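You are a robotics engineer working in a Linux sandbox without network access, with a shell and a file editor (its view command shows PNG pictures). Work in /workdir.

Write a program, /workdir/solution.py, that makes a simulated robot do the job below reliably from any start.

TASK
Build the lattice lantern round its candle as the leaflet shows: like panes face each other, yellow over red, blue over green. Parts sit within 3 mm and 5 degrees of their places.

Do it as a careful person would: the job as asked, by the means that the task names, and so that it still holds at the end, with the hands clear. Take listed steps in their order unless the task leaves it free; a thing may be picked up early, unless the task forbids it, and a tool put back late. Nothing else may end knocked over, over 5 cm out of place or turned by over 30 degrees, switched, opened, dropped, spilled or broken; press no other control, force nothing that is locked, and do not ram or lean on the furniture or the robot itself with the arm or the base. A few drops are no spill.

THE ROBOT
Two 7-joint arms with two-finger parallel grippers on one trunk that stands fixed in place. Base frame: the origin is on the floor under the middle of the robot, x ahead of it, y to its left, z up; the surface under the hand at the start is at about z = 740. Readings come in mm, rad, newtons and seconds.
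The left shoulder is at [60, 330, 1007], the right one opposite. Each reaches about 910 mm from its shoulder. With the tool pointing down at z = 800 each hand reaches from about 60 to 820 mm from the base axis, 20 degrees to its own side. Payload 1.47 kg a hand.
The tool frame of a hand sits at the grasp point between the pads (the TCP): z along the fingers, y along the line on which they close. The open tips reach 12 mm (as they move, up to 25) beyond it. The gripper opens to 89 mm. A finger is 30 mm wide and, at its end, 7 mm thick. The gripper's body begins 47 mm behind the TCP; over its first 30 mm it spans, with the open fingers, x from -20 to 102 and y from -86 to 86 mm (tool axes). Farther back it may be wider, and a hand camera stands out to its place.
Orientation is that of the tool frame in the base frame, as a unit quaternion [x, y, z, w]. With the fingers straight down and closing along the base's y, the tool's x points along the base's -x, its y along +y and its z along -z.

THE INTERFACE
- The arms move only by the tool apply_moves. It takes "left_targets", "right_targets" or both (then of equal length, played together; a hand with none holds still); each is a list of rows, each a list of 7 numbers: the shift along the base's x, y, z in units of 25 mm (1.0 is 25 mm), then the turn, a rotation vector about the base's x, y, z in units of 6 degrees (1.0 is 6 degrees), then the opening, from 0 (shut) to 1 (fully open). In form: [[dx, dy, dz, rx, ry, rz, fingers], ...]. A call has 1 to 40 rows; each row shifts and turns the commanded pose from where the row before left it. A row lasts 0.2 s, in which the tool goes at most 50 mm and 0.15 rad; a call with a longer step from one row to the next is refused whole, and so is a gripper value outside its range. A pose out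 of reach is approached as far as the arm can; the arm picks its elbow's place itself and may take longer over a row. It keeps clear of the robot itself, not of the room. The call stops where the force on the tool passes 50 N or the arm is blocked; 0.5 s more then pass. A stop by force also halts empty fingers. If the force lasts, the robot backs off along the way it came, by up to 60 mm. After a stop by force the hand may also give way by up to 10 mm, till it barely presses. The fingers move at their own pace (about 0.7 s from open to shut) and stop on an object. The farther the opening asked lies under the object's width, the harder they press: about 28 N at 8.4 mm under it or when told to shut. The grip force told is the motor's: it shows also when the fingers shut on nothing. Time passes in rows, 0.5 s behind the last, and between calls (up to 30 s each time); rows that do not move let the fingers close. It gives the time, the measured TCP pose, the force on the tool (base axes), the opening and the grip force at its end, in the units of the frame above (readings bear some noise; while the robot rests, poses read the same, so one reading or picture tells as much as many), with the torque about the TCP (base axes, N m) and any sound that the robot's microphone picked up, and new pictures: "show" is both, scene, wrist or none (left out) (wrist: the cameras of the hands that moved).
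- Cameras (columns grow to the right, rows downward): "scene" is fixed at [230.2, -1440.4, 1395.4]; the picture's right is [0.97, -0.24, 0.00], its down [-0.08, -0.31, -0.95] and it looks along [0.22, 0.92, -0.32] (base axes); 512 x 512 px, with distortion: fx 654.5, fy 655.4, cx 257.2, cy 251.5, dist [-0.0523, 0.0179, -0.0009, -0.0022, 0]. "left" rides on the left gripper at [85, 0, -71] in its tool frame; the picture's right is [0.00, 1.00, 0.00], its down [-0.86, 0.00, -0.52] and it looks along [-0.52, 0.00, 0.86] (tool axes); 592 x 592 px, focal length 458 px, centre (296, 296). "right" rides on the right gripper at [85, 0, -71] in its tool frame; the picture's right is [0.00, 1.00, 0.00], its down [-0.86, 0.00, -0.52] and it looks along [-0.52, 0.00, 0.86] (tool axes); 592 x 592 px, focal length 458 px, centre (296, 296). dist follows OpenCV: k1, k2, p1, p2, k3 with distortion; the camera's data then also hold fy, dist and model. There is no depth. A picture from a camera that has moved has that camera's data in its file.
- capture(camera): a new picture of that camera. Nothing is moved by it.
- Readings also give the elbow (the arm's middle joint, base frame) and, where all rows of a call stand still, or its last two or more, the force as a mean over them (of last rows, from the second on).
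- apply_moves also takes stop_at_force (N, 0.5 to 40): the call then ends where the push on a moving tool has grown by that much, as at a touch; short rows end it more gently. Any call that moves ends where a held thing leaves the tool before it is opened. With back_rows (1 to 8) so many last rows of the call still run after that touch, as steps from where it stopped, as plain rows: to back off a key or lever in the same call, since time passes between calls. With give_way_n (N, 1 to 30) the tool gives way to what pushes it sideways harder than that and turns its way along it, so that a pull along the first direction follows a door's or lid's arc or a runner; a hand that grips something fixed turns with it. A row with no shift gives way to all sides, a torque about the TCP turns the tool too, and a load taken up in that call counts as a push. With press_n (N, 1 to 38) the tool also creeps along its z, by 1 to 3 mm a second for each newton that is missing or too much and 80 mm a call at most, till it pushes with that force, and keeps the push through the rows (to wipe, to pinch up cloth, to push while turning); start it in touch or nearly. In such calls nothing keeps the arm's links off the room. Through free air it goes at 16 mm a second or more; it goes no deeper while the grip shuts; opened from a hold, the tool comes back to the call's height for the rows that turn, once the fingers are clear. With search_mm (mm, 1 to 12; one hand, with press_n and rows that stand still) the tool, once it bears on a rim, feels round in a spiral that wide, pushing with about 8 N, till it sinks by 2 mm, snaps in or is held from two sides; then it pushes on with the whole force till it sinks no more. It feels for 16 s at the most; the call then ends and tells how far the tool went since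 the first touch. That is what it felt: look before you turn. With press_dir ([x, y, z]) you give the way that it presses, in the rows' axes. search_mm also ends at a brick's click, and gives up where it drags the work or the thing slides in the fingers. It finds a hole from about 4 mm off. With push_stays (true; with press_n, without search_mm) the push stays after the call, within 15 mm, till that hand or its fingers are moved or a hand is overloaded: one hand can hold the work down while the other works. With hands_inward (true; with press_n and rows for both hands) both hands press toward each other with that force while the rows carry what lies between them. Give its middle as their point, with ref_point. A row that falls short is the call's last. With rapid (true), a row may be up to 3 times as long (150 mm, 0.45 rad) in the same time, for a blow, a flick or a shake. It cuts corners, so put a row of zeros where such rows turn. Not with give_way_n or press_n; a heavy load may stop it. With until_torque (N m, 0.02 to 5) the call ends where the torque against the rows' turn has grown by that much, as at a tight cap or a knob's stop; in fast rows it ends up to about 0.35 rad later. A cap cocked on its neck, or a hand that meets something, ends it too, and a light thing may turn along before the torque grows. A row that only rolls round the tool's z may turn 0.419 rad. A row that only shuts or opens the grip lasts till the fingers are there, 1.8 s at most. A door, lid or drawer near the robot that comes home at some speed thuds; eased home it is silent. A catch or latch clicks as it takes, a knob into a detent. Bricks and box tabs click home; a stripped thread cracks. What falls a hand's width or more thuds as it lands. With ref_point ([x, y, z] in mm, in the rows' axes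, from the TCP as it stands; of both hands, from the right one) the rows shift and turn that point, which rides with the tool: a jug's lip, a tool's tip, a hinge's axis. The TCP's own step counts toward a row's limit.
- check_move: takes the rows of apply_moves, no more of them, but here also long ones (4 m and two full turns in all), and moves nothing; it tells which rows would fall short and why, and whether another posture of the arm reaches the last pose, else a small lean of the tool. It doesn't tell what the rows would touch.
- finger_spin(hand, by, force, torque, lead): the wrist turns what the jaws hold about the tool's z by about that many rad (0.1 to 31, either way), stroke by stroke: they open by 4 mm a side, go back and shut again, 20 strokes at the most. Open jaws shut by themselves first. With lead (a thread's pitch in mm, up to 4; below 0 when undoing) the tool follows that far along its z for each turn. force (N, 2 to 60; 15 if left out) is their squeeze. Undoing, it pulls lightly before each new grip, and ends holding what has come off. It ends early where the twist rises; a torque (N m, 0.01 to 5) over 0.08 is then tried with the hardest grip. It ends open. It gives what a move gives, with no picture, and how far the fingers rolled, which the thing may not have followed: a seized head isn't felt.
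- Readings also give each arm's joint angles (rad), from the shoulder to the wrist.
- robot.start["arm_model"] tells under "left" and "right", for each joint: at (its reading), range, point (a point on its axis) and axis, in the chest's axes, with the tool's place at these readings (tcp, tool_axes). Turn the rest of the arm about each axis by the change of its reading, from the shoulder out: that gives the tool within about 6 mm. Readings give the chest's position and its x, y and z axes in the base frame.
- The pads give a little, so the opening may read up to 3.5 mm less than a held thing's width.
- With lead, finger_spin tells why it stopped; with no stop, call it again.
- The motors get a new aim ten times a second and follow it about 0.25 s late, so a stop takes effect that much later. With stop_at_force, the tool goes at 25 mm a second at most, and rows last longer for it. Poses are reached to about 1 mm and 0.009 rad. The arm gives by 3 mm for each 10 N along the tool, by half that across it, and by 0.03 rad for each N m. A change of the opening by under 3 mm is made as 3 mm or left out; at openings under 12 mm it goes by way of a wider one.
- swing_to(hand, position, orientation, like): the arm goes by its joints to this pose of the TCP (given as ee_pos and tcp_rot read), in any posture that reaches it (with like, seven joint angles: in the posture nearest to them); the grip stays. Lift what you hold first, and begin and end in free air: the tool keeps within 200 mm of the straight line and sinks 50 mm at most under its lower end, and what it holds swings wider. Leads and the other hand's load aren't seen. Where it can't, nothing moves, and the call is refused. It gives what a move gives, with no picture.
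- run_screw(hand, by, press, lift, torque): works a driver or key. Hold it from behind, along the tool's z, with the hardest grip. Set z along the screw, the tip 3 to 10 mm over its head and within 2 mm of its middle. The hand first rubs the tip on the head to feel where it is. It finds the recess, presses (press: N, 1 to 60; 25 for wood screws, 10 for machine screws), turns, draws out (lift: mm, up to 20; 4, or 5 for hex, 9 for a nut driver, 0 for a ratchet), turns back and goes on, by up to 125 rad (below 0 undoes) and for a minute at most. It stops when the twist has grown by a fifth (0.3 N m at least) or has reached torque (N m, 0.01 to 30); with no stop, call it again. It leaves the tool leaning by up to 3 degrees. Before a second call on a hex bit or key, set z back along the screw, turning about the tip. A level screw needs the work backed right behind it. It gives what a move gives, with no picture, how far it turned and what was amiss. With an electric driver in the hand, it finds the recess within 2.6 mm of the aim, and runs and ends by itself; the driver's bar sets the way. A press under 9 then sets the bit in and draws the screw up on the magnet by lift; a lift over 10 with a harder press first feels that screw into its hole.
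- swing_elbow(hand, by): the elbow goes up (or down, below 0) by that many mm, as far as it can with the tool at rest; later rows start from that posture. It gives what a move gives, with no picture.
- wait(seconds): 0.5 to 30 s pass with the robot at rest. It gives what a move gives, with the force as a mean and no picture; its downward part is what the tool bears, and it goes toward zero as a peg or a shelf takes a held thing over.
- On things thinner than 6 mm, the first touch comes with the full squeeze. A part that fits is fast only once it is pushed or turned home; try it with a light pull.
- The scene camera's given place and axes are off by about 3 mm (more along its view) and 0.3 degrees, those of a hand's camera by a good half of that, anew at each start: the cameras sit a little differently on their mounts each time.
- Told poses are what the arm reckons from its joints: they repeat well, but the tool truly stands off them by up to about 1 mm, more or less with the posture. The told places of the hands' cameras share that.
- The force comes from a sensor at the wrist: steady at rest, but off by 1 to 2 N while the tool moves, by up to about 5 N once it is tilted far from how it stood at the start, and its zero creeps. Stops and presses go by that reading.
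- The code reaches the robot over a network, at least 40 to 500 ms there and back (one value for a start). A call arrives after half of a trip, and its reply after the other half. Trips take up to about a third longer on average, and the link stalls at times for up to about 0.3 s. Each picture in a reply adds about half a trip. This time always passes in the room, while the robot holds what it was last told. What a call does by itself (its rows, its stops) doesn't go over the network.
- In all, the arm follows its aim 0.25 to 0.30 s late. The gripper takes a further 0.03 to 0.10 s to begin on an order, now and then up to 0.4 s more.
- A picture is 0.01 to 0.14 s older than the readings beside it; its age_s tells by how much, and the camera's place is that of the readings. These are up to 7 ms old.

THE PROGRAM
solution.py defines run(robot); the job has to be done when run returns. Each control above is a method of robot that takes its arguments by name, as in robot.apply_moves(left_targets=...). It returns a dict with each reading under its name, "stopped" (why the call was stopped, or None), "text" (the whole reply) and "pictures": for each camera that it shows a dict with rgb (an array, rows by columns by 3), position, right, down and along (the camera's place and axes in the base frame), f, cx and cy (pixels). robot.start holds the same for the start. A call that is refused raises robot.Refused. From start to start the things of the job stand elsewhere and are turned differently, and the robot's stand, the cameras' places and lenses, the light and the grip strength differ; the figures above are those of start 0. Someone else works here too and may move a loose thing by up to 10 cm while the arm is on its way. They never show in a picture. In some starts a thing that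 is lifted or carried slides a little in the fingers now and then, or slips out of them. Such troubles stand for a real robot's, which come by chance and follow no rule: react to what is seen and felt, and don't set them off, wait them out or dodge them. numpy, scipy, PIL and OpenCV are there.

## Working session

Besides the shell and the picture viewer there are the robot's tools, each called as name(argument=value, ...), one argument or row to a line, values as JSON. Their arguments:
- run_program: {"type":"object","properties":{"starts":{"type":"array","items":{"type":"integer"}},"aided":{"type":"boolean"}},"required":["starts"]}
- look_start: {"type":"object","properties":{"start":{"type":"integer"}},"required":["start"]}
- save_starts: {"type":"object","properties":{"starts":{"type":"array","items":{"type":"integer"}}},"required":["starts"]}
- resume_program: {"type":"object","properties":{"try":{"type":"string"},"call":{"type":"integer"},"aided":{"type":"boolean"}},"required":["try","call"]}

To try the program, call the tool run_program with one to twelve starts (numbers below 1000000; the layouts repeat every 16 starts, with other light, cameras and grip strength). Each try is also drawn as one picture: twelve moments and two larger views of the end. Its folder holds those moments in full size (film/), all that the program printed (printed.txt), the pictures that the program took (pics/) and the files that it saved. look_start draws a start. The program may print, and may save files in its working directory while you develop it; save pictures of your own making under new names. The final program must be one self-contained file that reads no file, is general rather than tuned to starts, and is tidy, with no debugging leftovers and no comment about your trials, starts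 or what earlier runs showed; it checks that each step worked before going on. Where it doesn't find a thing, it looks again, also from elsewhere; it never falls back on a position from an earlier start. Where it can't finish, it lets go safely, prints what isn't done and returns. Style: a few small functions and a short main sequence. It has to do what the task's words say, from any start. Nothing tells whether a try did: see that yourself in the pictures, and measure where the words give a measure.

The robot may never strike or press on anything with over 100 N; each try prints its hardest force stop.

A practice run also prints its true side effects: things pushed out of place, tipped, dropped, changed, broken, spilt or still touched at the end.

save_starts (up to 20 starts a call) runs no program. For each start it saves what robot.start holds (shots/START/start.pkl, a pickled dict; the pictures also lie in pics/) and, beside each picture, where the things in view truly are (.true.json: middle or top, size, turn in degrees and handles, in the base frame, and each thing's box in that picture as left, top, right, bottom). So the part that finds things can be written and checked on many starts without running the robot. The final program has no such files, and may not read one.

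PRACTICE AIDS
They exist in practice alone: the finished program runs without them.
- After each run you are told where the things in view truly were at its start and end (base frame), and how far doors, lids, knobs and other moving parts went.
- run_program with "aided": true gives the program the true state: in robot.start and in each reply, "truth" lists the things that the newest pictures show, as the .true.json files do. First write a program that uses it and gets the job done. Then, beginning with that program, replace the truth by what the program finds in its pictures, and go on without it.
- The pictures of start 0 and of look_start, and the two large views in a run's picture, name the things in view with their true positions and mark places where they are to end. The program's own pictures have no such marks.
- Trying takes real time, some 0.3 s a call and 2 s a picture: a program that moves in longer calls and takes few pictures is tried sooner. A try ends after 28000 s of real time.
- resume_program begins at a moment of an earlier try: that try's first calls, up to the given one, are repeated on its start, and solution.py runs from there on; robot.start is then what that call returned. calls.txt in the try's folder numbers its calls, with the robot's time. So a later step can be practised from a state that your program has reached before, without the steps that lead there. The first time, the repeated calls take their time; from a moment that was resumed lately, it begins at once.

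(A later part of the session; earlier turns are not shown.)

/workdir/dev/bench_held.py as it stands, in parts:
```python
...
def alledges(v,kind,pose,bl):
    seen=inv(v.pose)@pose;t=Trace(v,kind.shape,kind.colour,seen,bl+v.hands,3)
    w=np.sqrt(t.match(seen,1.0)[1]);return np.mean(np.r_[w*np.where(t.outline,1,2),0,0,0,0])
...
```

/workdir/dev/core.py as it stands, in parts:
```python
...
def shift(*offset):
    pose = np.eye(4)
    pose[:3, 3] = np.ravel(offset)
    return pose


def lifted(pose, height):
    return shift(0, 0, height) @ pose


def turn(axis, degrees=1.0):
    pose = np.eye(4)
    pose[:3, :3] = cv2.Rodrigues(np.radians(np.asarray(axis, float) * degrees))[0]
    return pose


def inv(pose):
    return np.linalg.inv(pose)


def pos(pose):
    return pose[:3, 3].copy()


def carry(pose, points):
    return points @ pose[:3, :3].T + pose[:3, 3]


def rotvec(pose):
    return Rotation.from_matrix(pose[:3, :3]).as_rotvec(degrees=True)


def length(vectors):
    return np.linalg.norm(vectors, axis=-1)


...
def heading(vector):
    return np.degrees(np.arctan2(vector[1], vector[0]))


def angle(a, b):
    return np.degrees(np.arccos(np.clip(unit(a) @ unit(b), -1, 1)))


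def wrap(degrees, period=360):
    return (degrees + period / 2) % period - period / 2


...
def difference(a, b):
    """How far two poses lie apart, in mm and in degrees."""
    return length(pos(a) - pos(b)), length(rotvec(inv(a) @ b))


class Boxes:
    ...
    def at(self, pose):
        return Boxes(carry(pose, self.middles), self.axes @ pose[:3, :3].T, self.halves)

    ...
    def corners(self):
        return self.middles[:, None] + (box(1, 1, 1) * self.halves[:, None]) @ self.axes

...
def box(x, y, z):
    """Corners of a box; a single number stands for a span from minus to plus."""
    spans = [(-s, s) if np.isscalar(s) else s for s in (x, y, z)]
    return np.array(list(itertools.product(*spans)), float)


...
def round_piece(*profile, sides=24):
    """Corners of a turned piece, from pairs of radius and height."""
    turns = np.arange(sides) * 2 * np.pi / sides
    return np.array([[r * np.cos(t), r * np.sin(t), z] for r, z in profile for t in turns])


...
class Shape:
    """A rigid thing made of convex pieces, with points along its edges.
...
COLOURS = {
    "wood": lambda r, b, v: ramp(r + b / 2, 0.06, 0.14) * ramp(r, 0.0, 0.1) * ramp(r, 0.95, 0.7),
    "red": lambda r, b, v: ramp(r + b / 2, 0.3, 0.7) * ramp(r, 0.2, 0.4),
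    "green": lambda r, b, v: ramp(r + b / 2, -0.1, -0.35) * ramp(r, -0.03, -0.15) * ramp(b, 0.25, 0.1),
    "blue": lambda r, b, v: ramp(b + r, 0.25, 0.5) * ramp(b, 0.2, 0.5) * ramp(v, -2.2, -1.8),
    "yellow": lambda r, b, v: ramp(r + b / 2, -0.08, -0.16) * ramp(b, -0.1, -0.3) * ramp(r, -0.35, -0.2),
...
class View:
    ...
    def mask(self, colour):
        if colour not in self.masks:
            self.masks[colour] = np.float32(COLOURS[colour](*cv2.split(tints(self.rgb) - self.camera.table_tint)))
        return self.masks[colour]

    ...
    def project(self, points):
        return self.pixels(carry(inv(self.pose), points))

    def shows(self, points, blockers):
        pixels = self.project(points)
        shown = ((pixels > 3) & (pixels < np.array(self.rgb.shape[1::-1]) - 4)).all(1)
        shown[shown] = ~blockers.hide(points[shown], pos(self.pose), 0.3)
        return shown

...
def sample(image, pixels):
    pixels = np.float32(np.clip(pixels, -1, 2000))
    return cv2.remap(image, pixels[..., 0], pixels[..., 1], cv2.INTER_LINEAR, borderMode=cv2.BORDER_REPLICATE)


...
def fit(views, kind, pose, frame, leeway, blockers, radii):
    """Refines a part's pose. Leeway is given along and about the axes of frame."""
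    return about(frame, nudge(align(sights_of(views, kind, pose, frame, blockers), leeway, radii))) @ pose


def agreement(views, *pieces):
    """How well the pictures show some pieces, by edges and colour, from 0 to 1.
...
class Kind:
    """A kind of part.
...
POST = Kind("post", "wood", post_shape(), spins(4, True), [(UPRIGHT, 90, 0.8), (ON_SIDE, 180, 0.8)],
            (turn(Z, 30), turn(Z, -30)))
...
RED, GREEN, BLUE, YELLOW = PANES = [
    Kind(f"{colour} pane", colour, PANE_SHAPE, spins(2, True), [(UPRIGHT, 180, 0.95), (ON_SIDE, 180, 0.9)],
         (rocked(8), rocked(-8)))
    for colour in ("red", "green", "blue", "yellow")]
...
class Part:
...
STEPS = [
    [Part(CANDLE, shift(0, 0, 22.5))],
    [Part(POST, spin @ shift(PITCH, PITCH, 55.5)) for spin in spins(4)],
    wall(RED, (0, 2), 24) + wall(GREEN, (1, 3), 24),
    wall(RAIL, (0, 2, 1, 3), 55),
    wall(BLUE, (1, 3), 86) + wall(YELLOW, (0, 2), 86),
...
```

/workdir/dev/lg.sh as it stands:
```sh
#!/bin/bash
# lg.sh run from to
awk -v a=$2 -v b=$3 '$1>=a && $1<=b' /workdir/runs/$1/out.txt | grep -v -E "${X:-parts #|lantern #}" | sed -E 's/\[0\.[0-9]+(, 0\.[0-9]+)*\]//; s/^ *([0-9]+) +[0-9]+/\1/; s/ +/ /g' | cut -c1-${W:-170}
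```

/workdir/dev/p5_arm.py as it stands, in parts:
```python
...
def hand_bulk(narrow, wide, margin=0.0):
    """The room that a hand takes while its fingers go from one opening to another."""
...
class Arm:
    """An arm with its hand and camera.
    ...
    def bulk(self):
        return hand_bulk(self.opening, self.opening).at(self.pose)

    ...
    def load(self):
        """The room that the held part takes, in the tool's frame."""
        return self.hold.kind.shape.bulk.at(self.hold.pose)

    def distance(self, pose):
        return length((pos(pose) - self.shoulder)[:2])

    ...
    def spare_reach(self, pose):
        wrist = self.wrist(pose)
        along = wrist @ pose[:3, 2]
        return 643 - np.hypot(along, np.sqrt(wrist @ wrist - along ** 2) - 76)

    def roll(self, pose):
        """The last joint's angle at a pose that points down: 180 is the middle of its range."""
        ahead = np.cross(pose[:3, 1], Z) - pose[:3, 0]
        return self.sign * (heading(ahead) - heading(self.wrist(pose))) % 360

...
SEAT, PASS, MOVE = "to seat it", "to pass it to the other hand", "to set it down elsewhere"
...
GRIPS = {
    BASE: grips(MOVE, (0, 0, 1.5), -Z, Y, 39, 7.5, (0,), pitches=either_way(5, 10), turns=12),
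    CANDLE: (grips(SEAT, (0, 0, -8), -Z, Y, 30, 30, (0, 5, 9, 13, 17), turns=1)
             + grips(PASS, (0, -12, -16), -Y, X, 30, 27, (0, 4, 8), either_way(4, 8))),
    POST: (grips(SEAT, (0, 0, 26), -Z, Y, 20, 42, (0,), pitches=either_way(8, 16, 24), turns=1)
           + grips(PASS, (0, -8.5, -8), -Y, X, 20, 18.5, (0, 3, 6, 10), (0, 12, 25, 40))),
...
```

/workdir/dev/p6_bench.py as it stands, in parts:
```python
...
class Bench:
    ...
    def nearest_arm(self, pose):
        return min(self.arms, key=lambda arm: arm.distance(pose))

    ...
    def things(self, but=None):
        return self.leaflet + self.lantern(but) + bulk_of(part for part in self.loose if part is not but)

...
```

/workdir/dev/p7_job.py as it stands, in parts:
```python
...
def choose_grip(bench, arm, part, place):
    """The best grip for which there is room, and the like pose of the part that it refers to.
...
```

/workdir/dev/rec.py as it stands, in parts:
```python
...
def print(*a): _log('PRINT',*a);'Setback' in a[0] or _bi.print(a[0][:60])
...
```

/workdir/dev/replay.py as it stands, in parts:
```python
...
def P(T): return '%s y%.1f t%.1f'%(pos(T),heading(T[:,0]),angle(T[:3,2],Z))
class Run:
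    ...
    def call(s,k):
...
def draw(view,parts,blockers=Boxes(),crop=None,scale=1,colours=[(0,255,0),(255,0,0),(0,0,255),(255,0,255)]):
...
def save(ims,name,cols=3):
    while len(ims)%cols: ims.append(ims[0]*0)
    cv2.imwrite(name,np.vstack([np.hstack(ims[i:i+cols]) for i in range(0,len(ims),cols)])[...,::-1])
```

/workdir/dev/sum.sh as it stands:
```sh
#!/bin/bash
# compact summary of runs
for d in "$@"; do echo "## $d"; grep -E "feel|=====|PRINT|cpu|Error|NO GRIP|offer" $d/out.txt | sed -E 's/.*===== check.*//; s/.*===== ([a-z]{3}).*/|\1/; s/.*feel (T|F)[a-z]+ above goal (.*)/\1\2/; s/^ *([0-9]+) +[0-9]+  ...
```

```bash
cd /workdir/dev && cat bench_held.py | head -20; cat > pane_set.py <<'E'
from bench_held import *
S=[]
for d in sorted(glob.glob('/workdir/runs/01[23]_*')):
    d=os.path.basename(d);r=Run(d);out=[]
    for k,c in enumerate(r.calls):
        if c[0]!='measure' or 'pane' not in c[2][1][1] or len(c[2][0])==4: continue
        res=c[2][4];name=c[2][1][1]
        T=[t for t in c[4] if name in t['name']]
        if not T: continue
        t=min(T,key=lambda t:length(np.array(t['centre'])-pos(res)))
        e=pos(res)-t['centre']
        if length(e)>25 or t['centre'][2]>800: continue
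        S.append((d,k,t));a=angle(res[:3,2],Z);a=min(a,180-a)
        out.append('%s%d:%.0f/%d'%(name[0],len(c[2][0]),a,t['tilt']))
    print(d,' '.join(out))
pickle.dump(S,open('pane_set.pkl','wb'));print(S[0])
E
python3 pane_set.py
```

```text
from replay import *
def tr(r,kind,T):
    c=[t for t in r.truth or [] if kind.name in t['name']]
    if not c: return None
    t=min(c,key=lambda t:length(np.array(t['centre'])-pos(T)));d=pos(T)-t['centre']
    return d if length(d)<30 else None
def alledges(v,kind,pose,bl):
    seen=inv(v.pose)@pose;t=Trace(v,kind.shape,kind.colour,seen,bl+v.hands,3)
    w=np.sqrt(t.match(seen,1.0)[1]);return np.mean(np.r_[w*np.where(t.outline,1,2),0,0,0,0])
if __name__=='__main__':
  R={}
  for s in (2,3,4,6,7,9):
    r=Run('012_start%d'%s)
    for k,c in enumerate(r.calls):
        if c[0]=='last': first=None
        if c[0]!='held' or c[2][1][1] in('roof','candle','top frame'): continue
        b,(v,kind,hold)=r.call(k)
        if first is None: first=hold
        tool=v.tool;bl=b.things();frame=shift(carry(tool,15*Z))@turn(Z,heading(tool[:,1])-90)
        e0=tr(r,kind,tool@first)
012_start1 
012_start2 r2:0/0 r2:0/0 g2:0/0 g2:0/0 b2:0/0 b2:0/0 y2:0/0 y2:0/0
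012_start3 r2:0/0 r2:7/0 g2:6/7 g2:0/7 g2:0/8 b2:0/0 b2:0/8 b2:0/8 y2:6/0 y2:5/0
012_start4 r2:0/0 r2:0/0 g2:0/0 g2:0/0 g2:80/59 g2:60/59 g2:60/59 g2:69/59 g2:60/59 g2:83/59 g2:60/59
012_start6 r2:0/0 r2:0/0 g2:0/0 g2:0/0
012_start7 r2:0/0 r2:0/0 g2:0/0 g2:0/0 b2:0/0 b2:0/0 y2:0/0 y2:0/0
012_start8 
012_start9 r2:0/0 r2:0/0 g2:0/0 g2:0/0 b2:0/0 b2:0/0 y2:0/0 y2:0/0
013_start1 r3:9/0 r3:7/8 r3:77/104 r6:76/104 r3:77/104 r6:77/104 r3:77/104 r6:77/104 r3:77/104 r6:76/104
013_start10 r3:7/0 r3:85/90 r6:90/90 r3:90/90 r3:9/0 g3:7/0 g3:11/8 b3:10/0 b3:10/0 b3:6/0 y3:13/90 y3:13/6 y6:12/6 y3:20/90 y6:11/90 y3:12/6 y6:12/6 y3:17/90
013_start11 r3:0/0 r3:0/0 g3:0/0 g3:0/0 g6:0/0 b3:0/0 b3:0/0 b3:0/1 y3:0/0 y3:0/0 y3:5/0
013_start12 r3:5/0 r3:0/0 g3:0/0 g3:0/0
013_start14 r3:3/0 r3:0/0 r3:0/0 g3:0/0 g3:0/0 g3:0/0 g3:66/66 g6:65/66 g3:66/66 g6:66/66 g3:66/66 g6:65/66 g3:65/66 g6:65/66
013_start15 r3:7/0 r3:8/0 g3:14/0 g6:14/0 g3:87/89 g3:31/90
013_start5 r3:6/0 r3:8/0 g3:8/8 g3:16/8 g6:8/8 b3:8/8 b3:39/39 b6:38/39 b3:8/8 b3:39/39 b6:39/39 b3:39/39 b6:39/39 b3:39/39 b6:38/39 b3:39/39 b6:39/39 b3:39/39 b6:39/39
013_start8 r3:0/0 r3:5/0 g3:0/0 g3:0/0 b3:0/0 b3:0/0 y3:0/0 y3:0/0
('012_start2', 43, {'name': 'red pane', 'centre': [648.0, -325.0, 774.0], 'size': [69.0, 4.0, 48.0], 'yaw': -88.0, 'tilt': 0, 'foot_top_z': [750.0, 798.0]})
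```

```bash
cd /workdir/dev && cat > t1.py <<'E'
from bench_held import *
S=pickle.load(open('pane_set.pkl','rb'))
ims=[]
for d,idx in (('013_start15',2),('013_start10',0),('013_start5',1)):
    _,k,t=[s for s in S if s[0]==d][idx]
    r=Run(d);b,(v,kind,starts,bl,res)=r.call(k)
    T=shift(t['centre'])@turn(Z,t['yaw'])
    T2=fit(v,kind,T,shift(pos(T)),[2,2,2,.01,.01,1],bl,(5,3,2))
    print(d,P(res),'%.2f'%agreement(v,(kind,res,bl)),'|',P(T),P(T2),'%.2f'%agreement(v,(kind,T2,bl)),[round(float(agreement([x],(kind,T2,bl))),2) for x in v])
    ims+=[draw(x,[Part(kind,res),Part(kind,T2)],bl,crop=(pos(T),95),scale=2.4,colours=[(255,255,255),(0,0,255)]*2) for x in v[:3]]
save(ims,'/workdir/v1.png')
E
python3 t1.py
```

```text
013_start15 [ 571.4 -318.2  776.5] y88.6 t13.8 0.61 | [ 566. -319.  774.] y-91.0 t0.0 [ 565.9 -318.1  775.4] y-91.3 t0.0 0.35 [0.28, 0.4, 0.3]
013_start10 [ 681.  -333.5  775. ] y104.7 t6.7 0.66 | [ 680. -332.  774.] y-75.0 t0.0 [ 678.5 -334.2  774.8] y-75.0 t0.0 0.66 [0.36, 0.42, 0.68]
013_start5 [ 623.  -221.   775.7] y88.2 t8.0 0.62 | [ 620. -222.  774.] y-92.0 t0.0 [ 619.7 -220.6  775.4] y-92.0 t0.0 0.53 [0.36, 0.39, 0.61]
```

View /workdir/v1.png

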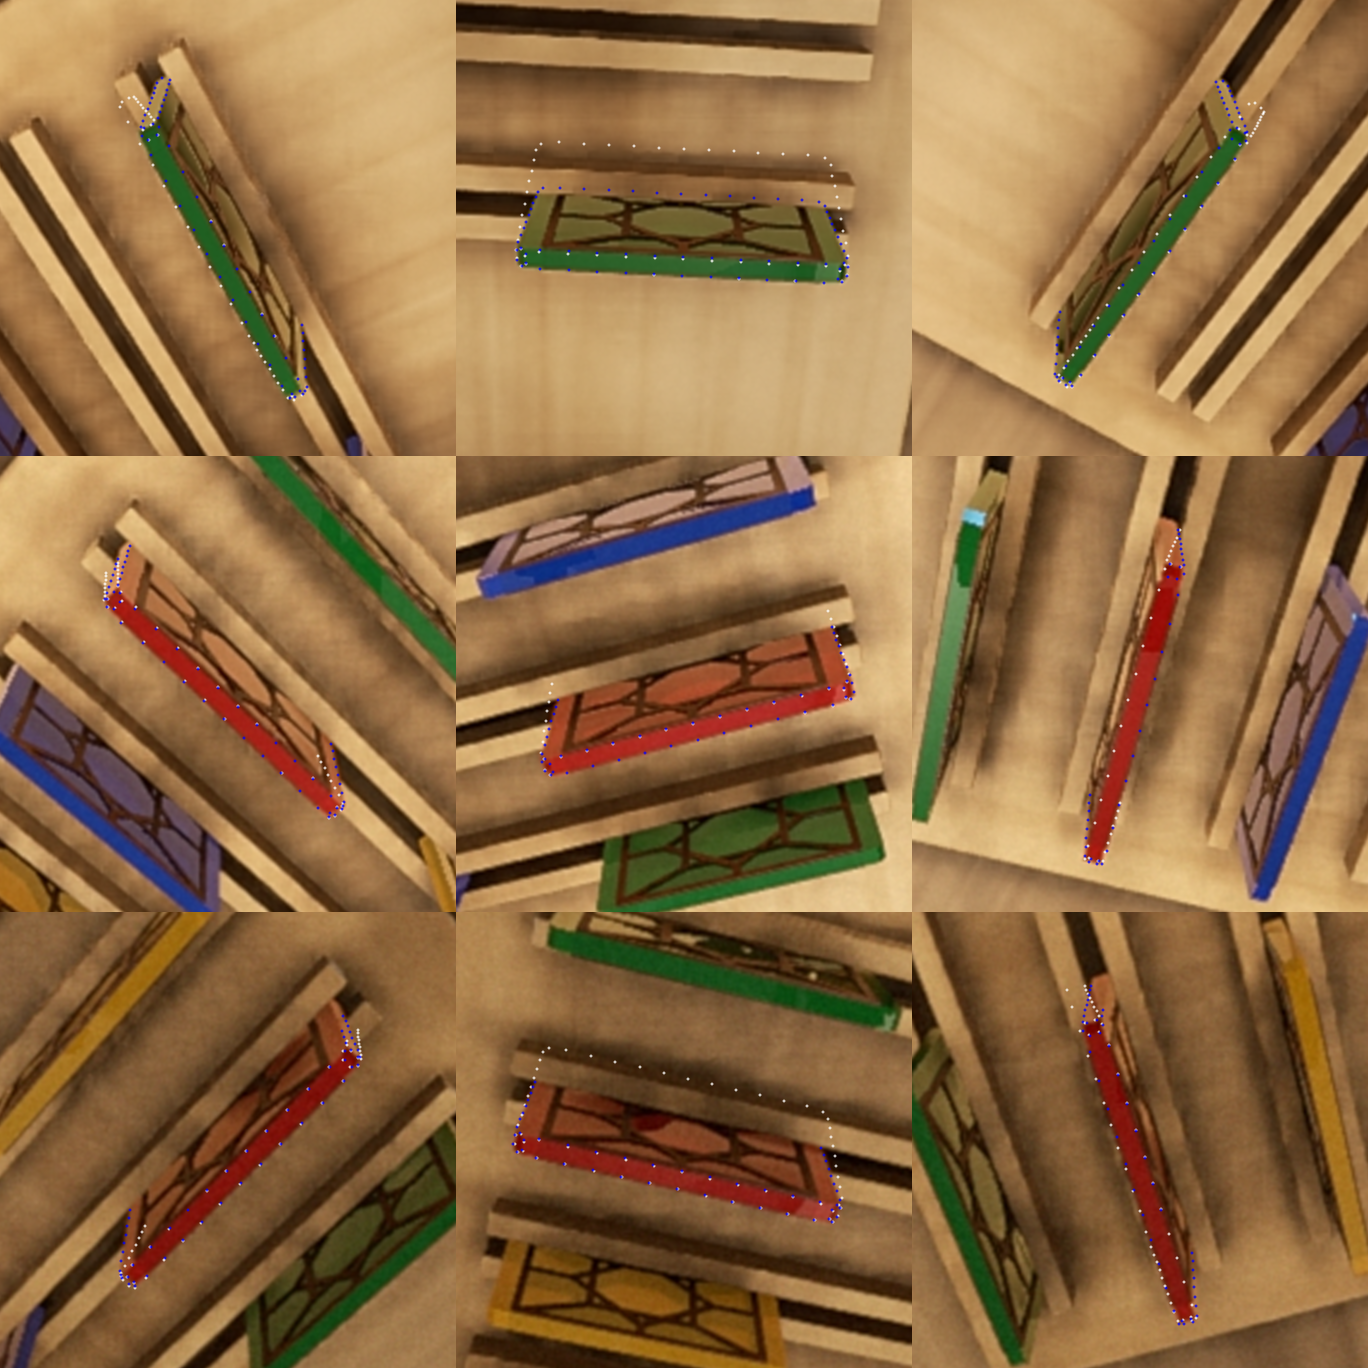

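```bash
cd /workdir/dev && cat > t2.py <<'E'
from bench_held import *
S=pickle.load(open('pane_set.pkl','rb'))
def ortho(v,F,z,xs,ys,px=4):
    y,x=np.meshgrid(np.arange(ys[1],ys[0],-1/px),np.arange(xs[1],xs[0],-1/px))
    im=sample(v.rgb,v.project(carry(F,np.dstack([x,y,0*x+z]).reshape(-1,3))).reshape(*x.shape,2)).copy()
    for a in range(int(xs[0]//10*10),int(xs[1]),10):
        r=int((xs[1]-a)*px);cv2.line(im,(0,r),(12 if a%20==0 else 6,r),(0,0,255),1)
    for a in range(int(ys[0]//10*10),int(ys[1]),10):
        c=int((ys[1]-a)*px);cv2.line(im,(c,0),(c,12 if a%50==0 else 6),(0,0,255),1)
    return im
def bframe(B,i,cx):
    F=shift(B.middles[i]);F[:3,:3]=B.axes[i].T;return F@shift(-cx,0,-5)
if __name__=='__main__':
    d='013_start11';_,k,t=[s for s in S if s[0]==d][0]
    r=Run(d);b,(v,kind,starts,bl,res)=r.call(k)
    F=bframe(b.boards,5,-62);print(P(F))
    ims=[ortho(x,F,21,(-90,100),(-130,130),2.6) for x in v[:2]]
    k=[k for k,c in enumerate(r.calls) if c[0]=='measure' and c[2][1][1]=='post' and len(c[2][0])==3][-1]
    b,(v,kind,starts,bl,res)=r.call(k);F=bframe(b.boards,0,-112)
    ims+=[ortho(x,F,21,(-90,100),(-130,130),2.6) for x in v[:2]]
    save(ims,'/workdir/v1.png',2)
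E
python3 t2.py
```

```text
[ 681.3 -246.1  740. ] y-7.2 t0.0
```

View /workdir/v1.png

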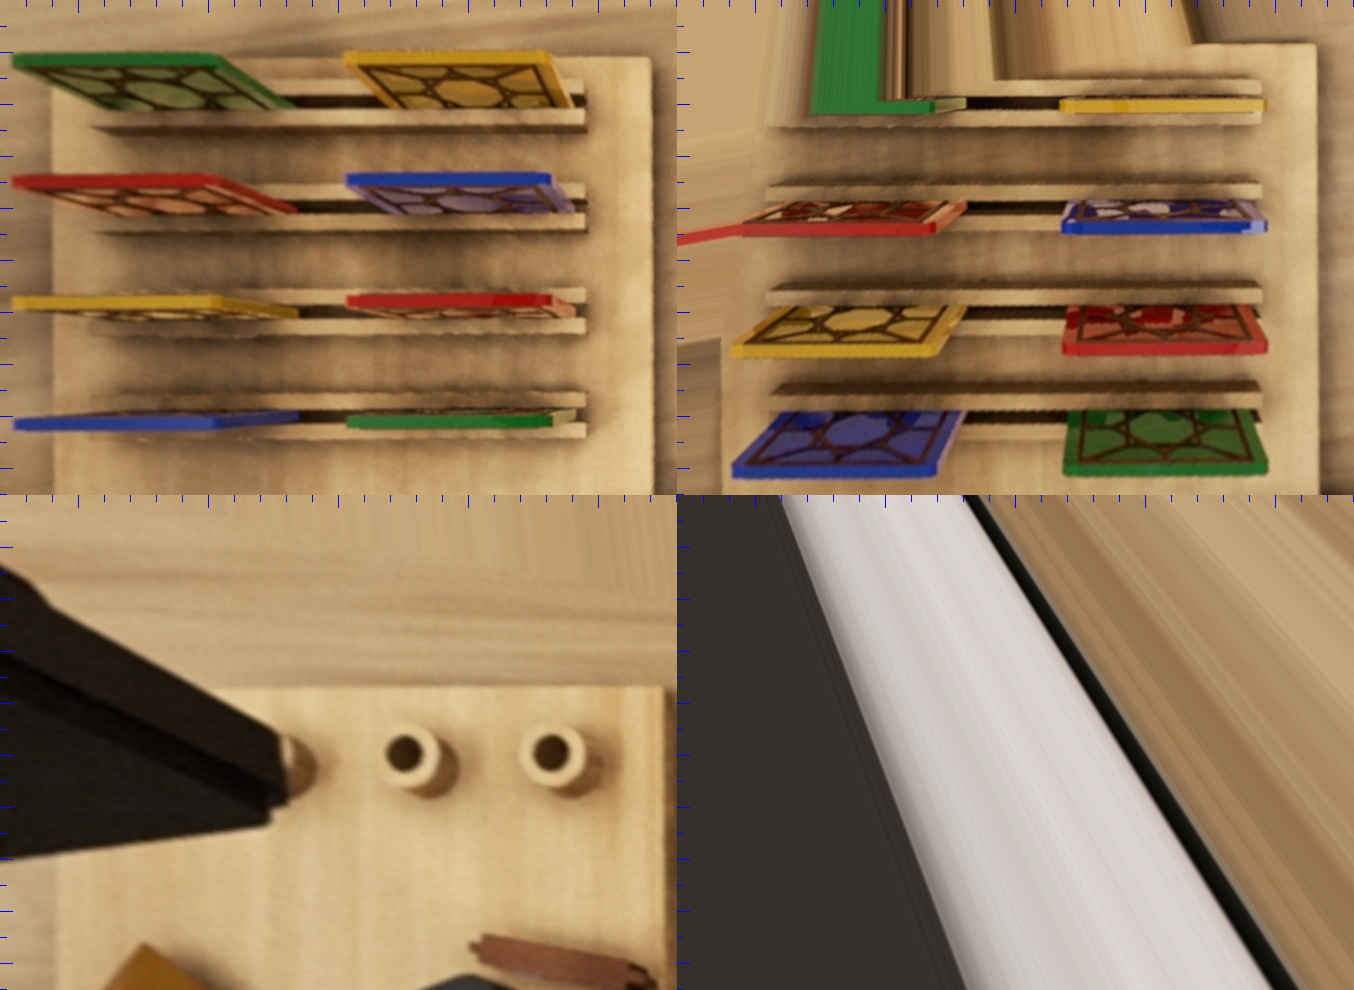

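```bash
cd /workdir/dev && cat > t3.py <<'E'
from t2 import *
import time
def rack(i=2.8,o=8.8,h=22,L=95,a=-206,b=84,w=120,t=10):
    return Kind('rack','wood',Shape(box((a,b),w,(0,t)),*[box((i,o),L,(t,h))*[s,1,1]+[x,0,0] for x in(-60,-20,20,60) for s in(1,-1)]),[],[])
def stand(r=12,ri=7,h=22,a=-257,b=33,w=120,t=10,p=56):
    ys=np.array([-1.5,-.5,.5,1.5])*p
    return Kind('stand','wood',Shape(box((a,b),w,(0,t)),*[round_piece((r,t),(r,h),sides=16)+y*Y for y in ys],marks=[round_piece((ri,h+.05),sides=12)+y*Y for y in ys]),[],[])
D={'rack':[],'stand':[]}
for d in ('013_start11','013_start8','013_start12','013_start14'):
    r=Run(d);_,k,t=[s for s in S if s[0]==d][0]
    b,(v,kind,starts,bl,res)=r.call(k);F=bframe(b.boards,5,-62)
    k2=[k for k,c in enumerate(r.calls) if c[0]=='parts'][1];b2,(v2,)=r.call(k2)
    D['rack'].append((v+v2[6:12:2],F,b.things()))
    k=[k for k,c in enumerate(r.calls) if c[0]=='measure' and c[2][1][1]=='post' and len(c[2][0])==3][2]
    b,(v,kind,starts,bl,res)=r.call(k);D['stand'].append((v+v2[0:6:2],bframe(b.boards,0,-112),b.things()))
for name,f,pars in (('rack',rack,dict(h=(21,22,23,24),i=(2.4,2.7,3,3.3),o=(8.2,8.5,8.8,9.1),L=(94,95,96),a=(-208,-207,-206,-205,-204),b=(82,83,84,85,86),w=(119,120,121))),
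                    ('stand',stand,dict(h=(20,21,22,23,24),r=(11,11.5,12,12.5,13),ri=(6.5,7,7.5,8),a=(-258,-257,-256,-255,-254),b=(32,33,34,35,36),w=(119,120,121)))):
    cur={}
    for p,vals in pars.items():
        sc=[]
        for x in vals:
            K=f(**{**cur,p:x});s=[]
            for v,F,bl in D[name]:
                G=fit(v,K,F,F,[3,3,.01,.001,.001,2],bl,(5,3,2));s.append(np.mean([alledges(x,K,G,bl) for x in v]))
            sc.append(np.mean(s))
        cur[p]=vals[int(np.argmax(sc))];print(name,p,cur[p],np.round(np.array(sc)*100,1),flush=True)
E
time python3 t3.py
```

```text
rack h 22 [61.1 65.  64.3 59.1]
rack i 2.7 [63.2 64.9 64.8 63. ]
rack o 8.5 [62.7 65.  64.9 62. ]
rack L 95 [62.7 65.  60.8]
rack a -206 [63.8 64.9 65.  64.3 63.6]
rack b 83 [65.3 65.4 65.  65.  64.9]
rack w 120 [64.1 65.4 62.9]
stand h 23 [54.1 55.4 56.4 56.6 55.3]
stand r 12.5 [46.4 51.  56.6 58.7 56.3]
stand ri 7.5 [57.2 58.7 60.4 59.1]
stand a -256 [59.5 60.4 60.8 60.1 59. ]
stand b 33 [59.4 60.8 59.1 59.1 59.2]
stand w 120 [59.3 60.8 58.2]
real	0m17.608s
user	0m16.363s
sys	0m0.650s
```

```bash
cd /workdir/dev && cat > t4.py <<'E'
from t2 import *
import time
COLOURS['any']=lambda r,b,v:np.ones_like(v)
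rails=[box((2.8,8.7),95,(10,22.3))*[s,1,1]+[x,0,0] for x in(-60,-20,20,60) for s in(1,-1)]
slab=box((-206,83),120,(0,10))
RACK=Kind('rack','any',Shape(slab,*rails,bulk=[slab]+[box(8.7,95,(10,22.3))+x*X for x in(-60,-20,20,60)]),[],[])
R={}
for d,k,t in S:
    if d[:3]!='013' or t['tilt']>10: continue
    if d not in R: R[d]=[Run(d),None];print('\n',d)
    r=R[d][0];b,(v,kind,starts,bl,res)=r.call(k)
    if len(v)>3: continue
    F=R[d][1] if R[d][1] is not None else bframe(b.boards,5,-62)
    th=b.things();t0=time.time()
    rs=[fit(v,RACK,F@shift(dx,0,0),F,[3,3,.01,.001,.001,2],th,(10,7,5,3,2)) for dx in(0,6,-6,12,-12)]
    sc=[agreement(v,(RACK,G,th)) for G in rs];G=rs[int(np.argmax(sc))];R[d][1]=G
    oth=max([s for s,H in zip(sc,rs) if difference(G,H)[0]>2],default=0)
    top=carry(inv(G)@res,24*np.sign(res[2,2])*Z);dx=wrap(top[0]-20,40)
    lean=np.degrees((dx+.8*np.sign(dx))/48)*(abs(dx)>2.5)
    T=G@shift(top)@turn(Z,wrap(heading((inv(G)@res)[:,0])-90,180)+90)@turn(X,lean)@shift(0,0,-24)
    bl2=b.things(but=min(b.loose,key=lambda p:length(pos(p.pose)-pos(res))))+RACK.shape.bulk.at(G)
    fl=np.mean(np.concatenate([sample(x.mask(kind.colour),x.project(carry(T,kind.shape.filling))[None])[0][x.shows(carry(T,kind.shape.filling),bl2)] for x in v]))
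    print(kind.name[0],'rack',pos(inv(F)@G)[:2],'s%.2f/%.2f'%(max(sc),oth),'dx %.1f z%.1f tilt %d'%(dx,top[2],t['tilt']),pos(T)-t['centre'],'s %.2f free %.2f fill %.2f'%(agreement(v,(kind,T,bl2)),agreement(v,(kind,res,bl2)),fl))
print(time.time()-t0)
E
time python3 t4.py
```

```text
 013_start1
r rack [-0.1  0.1] s0.74/0.60 dx -0.1 z59.5 tilt 0 [0.7 0.5 1.5] s 0.63 free 0.63 fill 0.41
r rack [6.4 0.2] s0.68/0.58 dx 5.7 z58.9 tilt 8 [-0.2  0.   1.1] s 0.72 free 0.72 fill 0.48

 013_start10
r rack [-0.6  0.2] s0.72/0.61 dx -0.1 z58.8 tilt 0 [-1.7 -2.2  0.8] s 0.68 free 0.67 fill 0.43
r rack [3.6 0. ] s0.73/0.58 dx -0.2 z59.0 tilt 0 [-2.1 -2.5  1. ] s 0.59 free 0.63 fill 0.38
g rack [ 5.6 -0.1] s0.74/0.63 dx 0.5 z59.5 tilt 0 [-2.  -1.9  1.5] s 0.74 free 0.68 fill 0.45
g rack [ 4.6 -0.1] s0.69/0.57 dx -5.6 z58.2 tilt 8 [-1.7 -2.3  0.4] s 0.67 free 0.69 fill 0.71
b rack [ 2.6 -1.3] s0.75/0.63 dx 0.4 z59.4 tilt 0 [-1.6 -2.4  1.4] s 0.72 free 0.63 fill 0.53
b rack [ 9.5 -0.2] s0.61/0.55 dx 0.1 z58.9 tilt 0 [-2.  -2.1  0.9] s 0.63 free 0.63 fill 0.40
b rack [7.  0.6] s0.63/0.56 dx -0.5 z58.8 tilt 0 [-2.  -2.4  0.8] s 0.57 free 0.70 fill 0.35
y rack [2.6 0.2] s0.64/0.55 dx 4.8 z58.8 tilt 6 [-1.4 -2.2  0.9] s 0.69 free 0.71 fill 0.59
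y rack [0.1 0.8] s0.63/0.56 dx 4.7 z59.3 tilt 6 [-1.4 -2.   1.4] s 0.69 free 0.70 fill 0.63

 013_start11
r rack [0.3 0.3] s0.71/0.55 dx -0.0 z58.5 tilt 0 [ 1.2 -0.3  0.5] s 0.70 free 0.70 fill 0.51
r rack [ 0.2 -0.4] s0.69/0.56 dx 0.1 z58.9 tilt 0 [ 1.3 -0.1  0.9] s 0.71 free 0.71 fill 0.57
g rack [-0.2  0.5] s0.73/0.59 dx -0.1 z58.9 tilt 0 [ 0.5 -0.5  0.9] s 0.72 free 0.72 fill 0.49
g rack [ 0.1 -0.6] s0.72/0.56 dx 0.1 z58.7 tilt 0 [0.9 0.  0.7] s 0.63 free 0.63 fill 0.39
b rack [0.3 0.3] s0.72/0.61 dx -0.0 z58.2 tilt 0 [ 1.  -0.2  0.2] s 0.78 free 0.78 fill 0.70
b rack [-0.4 -0.1] s0.73/0.58 dx 0.0 z58.5 tilt 0 [ 0.9 -0.2  0.5] s 0.75 free 0.75 fill 0.64
b rack [0.1 0.1] s0.74/0.60 dx -0.1 z58.6 tilt 1 [0.8 0.2 0.6] s 0.74 free 0.74 fill 0.63
y rack [ 0.2 -0.3] s0.75/0.62 dx -0.1 z57.8 tilt 0 [ 0.4 -0.3 -0.2] s 0.69 free 0.69 fill 0.57
y rack [-0.4  0. ] s0.74/0.58 dx 0.3 z58.7 tilt 0 [ 0.8 -0.2  0.7] s 0.66 free 0.66 fill 0.49
y rack [0.2 0.1] s0.74/0.57 dx 0.3 z58.4 tilt 0 [ 1.5 -1.   0.4] s 0.69 free 0.65 fill 0.48

 013_start12
r rack [-0.4  0.4] s0.70/0.55 dx -0.0 z59.1 tilt 0 [3.1 0.5 1.1] s 0.46 free 0.66 fill 0.31
r rack [ 3.3 -0. ] s0.70/0.53 dx -0.0 z59.1 tilt 0 [3.3 0.1 1.1] s 0.69 free 0.69 fill 0.48
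g rack [0.  0.2] s0.71/0.56 dx 0.0 z59.3 tilt 0 [2.8 0.9 1.3] s 0.70 free 0.70 fill 0.51
g rack [-0.2 -0.4] s0.72/0.55 dx 0.1 z58.9 tilt 0 [3.2 0.1 0.9] s 0.74 free 0.74 fill 0.56

 013_start14
r rack [1.5 0.1] s0.74/0.60 dx 0.1 z59.4 tilt 0 [-1.2 -1.7  1.4] s 0.71 free 0.69 fill 0.45
r rack [1.3 0.2] s0.73/0.60 dx 0.6 z58.9 tilt 0 [-1.4 -1.7  0.9] s 0.77 free 0.77 fill 0.47
r rack [ 0.  -0.3] s0.73/0.60 dx -0.0 z59.2 tilt 0 [-0.8 -1.3  1.2] s 0.74 free 0.74 fill 0.62
g rack [0.1 0.3] s0.75/0.62 dx -0.2 z59.2 tilt 0 [-0.7 -1.8  1.2] s 0.75 free 0.74 fill 0.44
g rack [-0.  -0.1] s0.74/0.62 dx 0.4 z59.3 tilt 0 [-1.6 -1.5  1.3] s 0.72 free 0.72 fill 0.43
g rack [-0.3 -0.2] s0.74/0.59 dx 0.0 z59.1 tilt 0 [-1.  -1.9  1.1] s 0.77 free 0.77 fill 0.55

 013_start15
r rack [0.1 0.1] s0.74/0.59 dx 0.1 z59.8 tilt 0 [-0.8  0.8  1.8] s 0.58 free 0.66 fill 0.39
r rack [4.9 0.1] s0.66/0.57 dx -0.3 z59.8 tilt 0 [-0.2  0.7  1.8] s 0.59 free 0.64 fill 0.39
g rack [6.  0.3] s0.68/0.60 dx -0.8 z59.8 tilt 0 [-0.3  0.9  1.8] s 0.45 free 0.61 fill 0.29

 013_start5
r rack [-0.6  0.6] s0.72/0.58 dx 0.2 z59.6 tilt 0 [0.3 1.  1.6] s 0.55 free 0.65 fill 0.39
r rack [ 2.9 -0.3] s0.69/0.55 dx 0.0 z59.5 tilt 0 [-0.4  1.3  1.5] s 0.55 free 0.66 fill 0.38
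g rack [6.2 0.1] s0.70/0.59 dx 5.7 z59.1 tilt 8 [-0.2  1.1  1.4] s 0.71 free 0.71 fill 0.52
g rack [-0.4 -0.5] s0.68/0.57 dx 5.9 z59.6 tilt 8 [-0.1  0.9  1.9] s 0.71 free 0.61 fill 0.51
b rack [-0.2 -0. ] s0.73/0.62 dx 5.7 z58.6 tilt 8 [-0.3  0.5  0.8] s 0.68 free 0.69 fill 0.51
b rack [-0.2  0.6] s0.73/0.59 dx 5.8 z59.0 tilt 8 [0.1 1.5 1.2] s 0.70 free 0.70 fill 0.48

 013_start8
r rack [-0.4  0.5] s0.71/0.56 dx -0.1 z59.4 tilt 0 [ 1.9 -0.1  1.4] s 0.69 free 0.69 fill 0.53
r rack [-0.2 -0.2] s0.72/0.57 dx 0.0 z58.8 tilt 0 [ 1.4 -0.4  0.8] s 0.69 free 0.67 fill 0.46
g rack [4.4 0.1] s0.70/0.56 dx -0.2 z59.0 tilt 0 [ 1.5 -0.2  1. ] s 0.71 free 0.71 fill 0.50
g rack [-0.4 -0.3] s0.71/0.57 dx -0.1 z58.9 tilt 0 [ 1.5 -0.1  0.9] s 0.72 free 0.72 fill 0.50
b rack [ 0.3 -0.1] s0.73/0.60 dx -0.4 z58.4 tilt 0 [ 1.3 -0.   0.4] s 0.78 free 0.78 fill 0.69
b rack [-0.1  0.2] s0.69/0.56 dx -0.1 z58.3 tilt 0 [ 1.4 -0.8  0.3] s 0.72 free 0.72 fill 0.73
y rack [-0. -0.] s0.75/0.62 dx -0.2 z58.4 tilt 0 [ 1.4 -0.7  0.4] s 0.72 free 0.72 fill 0.64
y rack [-0.2  0.1] s0.74/0.58 dx 0.2 z59.0 tilt 0 [ 1.6 -0.5  1. ] s 0.69 free 0.69 fill 0.58
0.3586258888244629
real	0m20.072s
user	0m19.737s
sys	0m0.247s
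```

```bash
cd /workdir/dev && ls ../shots | tr '\n' ' '; cat > t5.py <<'E'
from replay import *
import json
for s in sorted(os.listdir('../shots'),key=int):
    st=pickle.load(open('../shots/%s/start.pkl'%s,'rb'));rb=types.SimpleNamespace(start=st);arms=[Arm(rb,'left'),Arm(rb,'right')]
    T={}
    for f in glob.glob('../shots/%s/**/*.true.json'%s,recursive=True):
        j=json.load(open(f));j=j if isinstance(j,list) else [v for v in j.values() if isinstance(v,list)][0]
        for t in j:
            c=t.get('centre') or t.get('middle')
            if c and ('pane' in t['name'] or 'post' in t['name']): T[tuple(c)]=t
    out=[]
    for name,kind in(('pane',RED),('post',POST)):
        W={}
        for c,t in T.items():
            if name not in t['name']: continue
            pose=shift(c)@turn(Z,t.get('yaw',t.get('turn',0)));a=min(arms,key=lambda a:a.distance(pose));best={}
            for l in kind.likenesses:
                for g in GRIPS[kind]:
                    tool=pose@l@g.rock@g.tool
                    if g.use==SEAT and tool[2,2]<0 and abs(a.roll(tool)-180)<155:
                        k=round(length(rotvec(g.rock)));best[k]=max(best.get(k,-99),a.spare_reach(lifted(tool,g.depth+12)))
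            for k in best: W[k]=min(W.get(k,999),best[k])
        out.append('%s %s'%(name,[round(W[k]) for k in sorted(W)]))
    print(s,*out,end=' | ')
E
python3 t5.py
```

```text
0 1 10 1000 1004 11 12 13 14 15 16 17 18 19 2 20 21 22 23 24 25 26 27 28 29 3 30 31 32 4 48 5 6 7 8 9 0 pane [27, 48, 64, 80] post [132] | 1 pane [96, 117, 133, 148] post [226] | 2 pane [43, 65, 81, 97] post [126] | 3 pane [26, 47, 63, 78] post [129] | 4 pane [78, 97, 112, 126] post [196] | 5 pane [113, 134, 150, 166] post [222] | 6 pane [132, 154, 170, 186] post [204] | 7 pane [62, 83, 99, 114] post [169] | 8 pane [-25, -5, 10, 24] post [100] | 9 pane [29, 50, 66, 81] post [139] | 10 pane [24, 45, 60, 76] post [129] | 11 pane [23, 44, 60, 75] post [132] | 12 pane [104, 124, 139, 154] post [215] | 13 pane [125, 146, 162, 178] post [215] | 14 pane [122, 143, 159, 174] post [234] | 15 pane [90, 111, 127, 142] post [186] | 16 pane [27, 49, 64, 80] post [132] | 17 pane [97, 118, 133, 148] post [225] | 18 pane [44, 65, 81, 97] post [126] | 19 pane [25, 47, 62, 78] post [128] | 20 pane [78, 97, 112, 126] post [196] | 21 pane [113, 134, 150, 166] post [222] | 22 pane [132, 154, 170, 186] post [204] | 23 pane [62, 83, 99, 114] post [169] | 24 pane [-25, -5, 10, 24] post [100] | 25 pane [28, 49, 65, 80] post [139] | 26 pane [24, 45, 61, 76] post [129] | 27 pane [23, 44, 60, 75] post [132] | 28 pane [103, 124, 139, 153] post [215] | 29 pane [125, 146, 162, 178] post [215] | 30 pane [122, 143, 159, 174] post [234] | 31 pane [90, 111, 127, 142] post [186] | 32 pane [27, 48, 64, 80] post [132] | 48 pane [27, 48, 64, 80] post [132] | 1000 pane [-25, -5, 10, 24] post [100] | 1004 pane [104, 124, 139, 154] post [215] | 
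```

```bash
cd /workdir && grep -E "grasped" runs/013_start8/out.txt | sed -E 's/.*cost/c/' | tr '\n' ';' | cut -c1-1200; echo; W=1500 bash dev/sum.sh runs/013_start12 runs/013_start5; grep -n -B7 -m2 "did not shut" runs/013_start12/out.txt | cut -c1-200; ls runs/013_start12; grep -c . runs/013_start12/calls.txt
```

```text
c 0 depth 7.5 use set  lean 0 roll 191;c 0 depth 30.0 use seat lean 0 roll 184;c 8 depth 42.0 use seat lean 8 roll 179;c 8 depth 42.0 use seat lean 8 roll 184;c 8 depth 42.0 use seat lean 8 roll 174;c 8 depth 42.0 use seat lean 8 roll 188;c 0 depth 42.0 use seat lean 26 roll 176;c 0 depth 19.0 use seat lean 0 roll 107;c 0 depth 19.0 use seat lean 5 roll 115;c 0 depth 19.0 use seat lean 0 roll 109;c 68 depth 11.0 use seat lean 9 roll 112;c 0 depth 12.7 use seat lean 0 roll 185;c 8 depth 12.7 use seat lean 14 roll 237;c 0 depth 12.7 use seat lean 0 roll 126;c 0 depth 12.7 use seat lean 0 roll 126;c 0 depth 12.7 use seat lean 0 roll 184;c 0 depth 19.0 use seat lean 0 roll 118;c 0 depth 19.0 use seat lean 0 roll 107;c 0 depth 19.0 use seat lean 0 roll 116;c 6 depth 19.0 use seat lean 6 roll 104;c 0 depth 12.5 use seat lean 0 roll 197;c 0 depth 23.5 use seat lean 0 roll 176;c 0 depth 23.5 use seat lean 0 roll 175;

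## runs/013_start12
|can |pos |pos |pos <191 INJ 99.> |pos |pos <292 INJ 71.> |pos |red |red |gre |gre |rai <534 INJ 59.> |rai |rai HO |rai HO |rai <742 noshut rail.> |rai <802 noshut rail.> |rai <861 noshut rail.> |rai <920 noshut rail.> |rai <979 noshut rail.> if _S['fails']>=5: raise RuntimeError('dev abort') RuntimeError: dev abort n982 t1670 cpu149 

## runs/013_start5
|can |pos <127 INJ 118.> |pos |pos <219 INJ 133.> |pos |pos |pos |red |red |gre |gre |rai NG HO |rai NG |rai NG <651 INJ 136.> |rai NG |rai NG <760 noshut rail.> |rai NG <828 left 1 (left hand): the fo> |rai NG <895 noshut rail.> |rai NG T7.9 <971 noroom rail.> |rai |blu <1076 INJ 122.> |blu NG |blu NG <1201 there is no free spot on the table.> |blu NG <1259 noroom blue pane.> |blu NG <1315 noroom blue pane.> |blu NG <1371 noroom blue pane.> |blu NG <1427 noroom blue pane.> if _S['fails']>=5: raise RuntimeError('dev abort') RuntimeError: dev abort n1428 t2539 cpu276 

171- 718  1220  held #98 [ 0.  -0.  -0.1] [ 0.  -0.1 -0. ] s0.47 
172- 718  1220  lantern #99 True [-0.2  0.2 -0. ] [-0.  0. -0.] [0.58] ERR [3.  0.8 0.8] -0 tilt0
173- 720  1227   ! apply r [487.6  64.6 843.5] F [-0.7  0.6  0.3] op 12.0 []
174- 720  1227  feel True above goal -0.1
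175- 722  1230 ===== rail [40. -0. 55.]
176- 734  1247  measure #100 rail [593.1 279.5 746.2] y166.3 t90.0 d1.2 s0.67 ERR [3.1 0.5 0.2] 0 tilt90
177- 739  1259  last look #101 [592.7 278.9 746.2] y-13.9 t90.0 s0.64 ERR [ 2.7 -0.1  0.2] 0 tilt90
178: 742  1264 PRINT Setback: the fingers did not shut on the rail.
179- 784  1324 parts #102 7 base [497.1 104.  768.3] y79.6 t0.0 top(408,-202,757|0) roo(538,448,759|0) blu(605,-229,775|0) blu(531,-114,774|0) yel(648,-231,775|7) yel(571,-117,775|0) rai(594,280,747|9
180- 784  1324 ===== rail [40. -0. 55.]
181- 794  1346  measure #103 rail [594.5 280.2 746.3] y166.2 t90.0 d0.6 s0.70 ERR [3.5 0.2 0.3] 0 tilt90
182- 799  1358  last look #104 [594.4 279.6 746.3] y166.0 t90.0 s0.64 ERR [ 3.4 -0.4  0.3] 0 tilt90
183: 802  1364 PRINT Setback: the fingers did not shut on the rail.
calls.txt
film
film.png
out.txt
pics
printed.txt
rec.pkl
solution.py
982
```

```bash
cd /workdir/dev && sed -n 739,744p ../runs/013_start12/calls.txt | cut -c1-200; cat > t6.py <<'E'
from replay import *
ims=[]
def hand(im,v,tool,g,scale=1,off=0):
    for c in hand_bulk(g.width,g.opening).at(tool).corners()[[0,4]]:
        cv2.polylines(im,[cv2.convexHull(np.int32(v.project(c)*scale))],True,(0,255,255),1)
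for d,ns in(('013_start12',[742]),('013_start5',[760,828])):
  r=Run(d)
  for n in ns:
    k=max(k for k,c in enumerate(r.calls) if c[0]=='measure' and c[1]<n)
    b,(v,kind,starts,bl,res)=r.call(k);part=min(b.loose,key=lambda p:length(pos(p.pose)-pos(res)));part.pose=res
    a=b.nearest_arm(res);g,T=choose_grip(b,a,part,[p for p in STEPS[3] if p not in b.seated][0]);print(P(res),g.width,g.depth,g.cost,P(T@g.tool))
    ims.append(draw(v[1],[part],bl));b,(v,kind,pose,bl)=r.call(k+1)
    im=draw(v[0],[Part(kind,pose)],bl);hand(im,v[0],pose@g.tool,g);ims.append(im)
save(ims[::2]+ims[1::2],'/workdir/v1.png')
E
python3 t6.py; bash lg.sh 013_start5 815 832
```

```text
739 1259.4 s capture
740 1260.9 s apply_moves
741 1262.4 s apply_moves
742 1264.3 s apply_moves
743 1265.7 s apply_moves
744 1268.5 s apply_moves
[593.1 279.5 746.2] y166.3 t90.0 69 9.8 33.407407407407405 [589.5 264.7 764.7] y76.3 t164.0
820 measure #107 rail [351.1 260.6 747.3] y103.2 t0.0 d0.1 s0.79 ERR [0.1 0.6 0.3] 0 tilt0
825 last look #108 [351.2 260.8 747.3] y103.3 t0.0 s0.70 ERR [0.2 0.8 0.3] 0 tilt0
828 ! apply l [351.7 260.3 778.3] F [-1.4 0.1 4. ] op 0.0 ['stops so far: 1, the hardest at 50 N', 'stopped in row 1 (left hand): the force on the tool passed its limit a
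828 PRINT Setback: the left arm stopped short (stopped in row 1 (left hand): the force on the tool passed its limit at 50 N (the readings are from after the stop); the co
829 ! apply l [351.6 260.4 819.9] F [-0.2 -0.7 -0.6] op 0.0 ['stops so far: 1, the hardest at 50 N', 'stopped in row 3 (left hand): the held thing left the tool; the comm
830 ! apply l [351.4 260.4 949.1] F [-0.3 -0.7 -0.6] op 0.0 ['stops so far: 1, the hardest at 50 N']
831 ! apply l [351.6 260.4 948.9] F [ 0. -0.7 -0.7] op 88.8 ['stops so far: 1, the hardest at 50 N']
832 ! swing l [ 473.2 439.8 1051. ] F [-0.3 -0.5 -0.2] op 88.8 ['stops so far: 1, the hardest at 50 N']Traceback (most recent call last):
  File "/workdir/dev/t6.py", line 11, in <module>
    a=b.nearest_arm(res);g,T=choose_grip(b,a,part,[p for p in STEPS[3] if p not in b.seated][0]);print(P(res),g.width,g.depth,g.cost,P(T@g.tool))
                         ^^^
TypeError: cannot unpack non-iterable NoneType object
```

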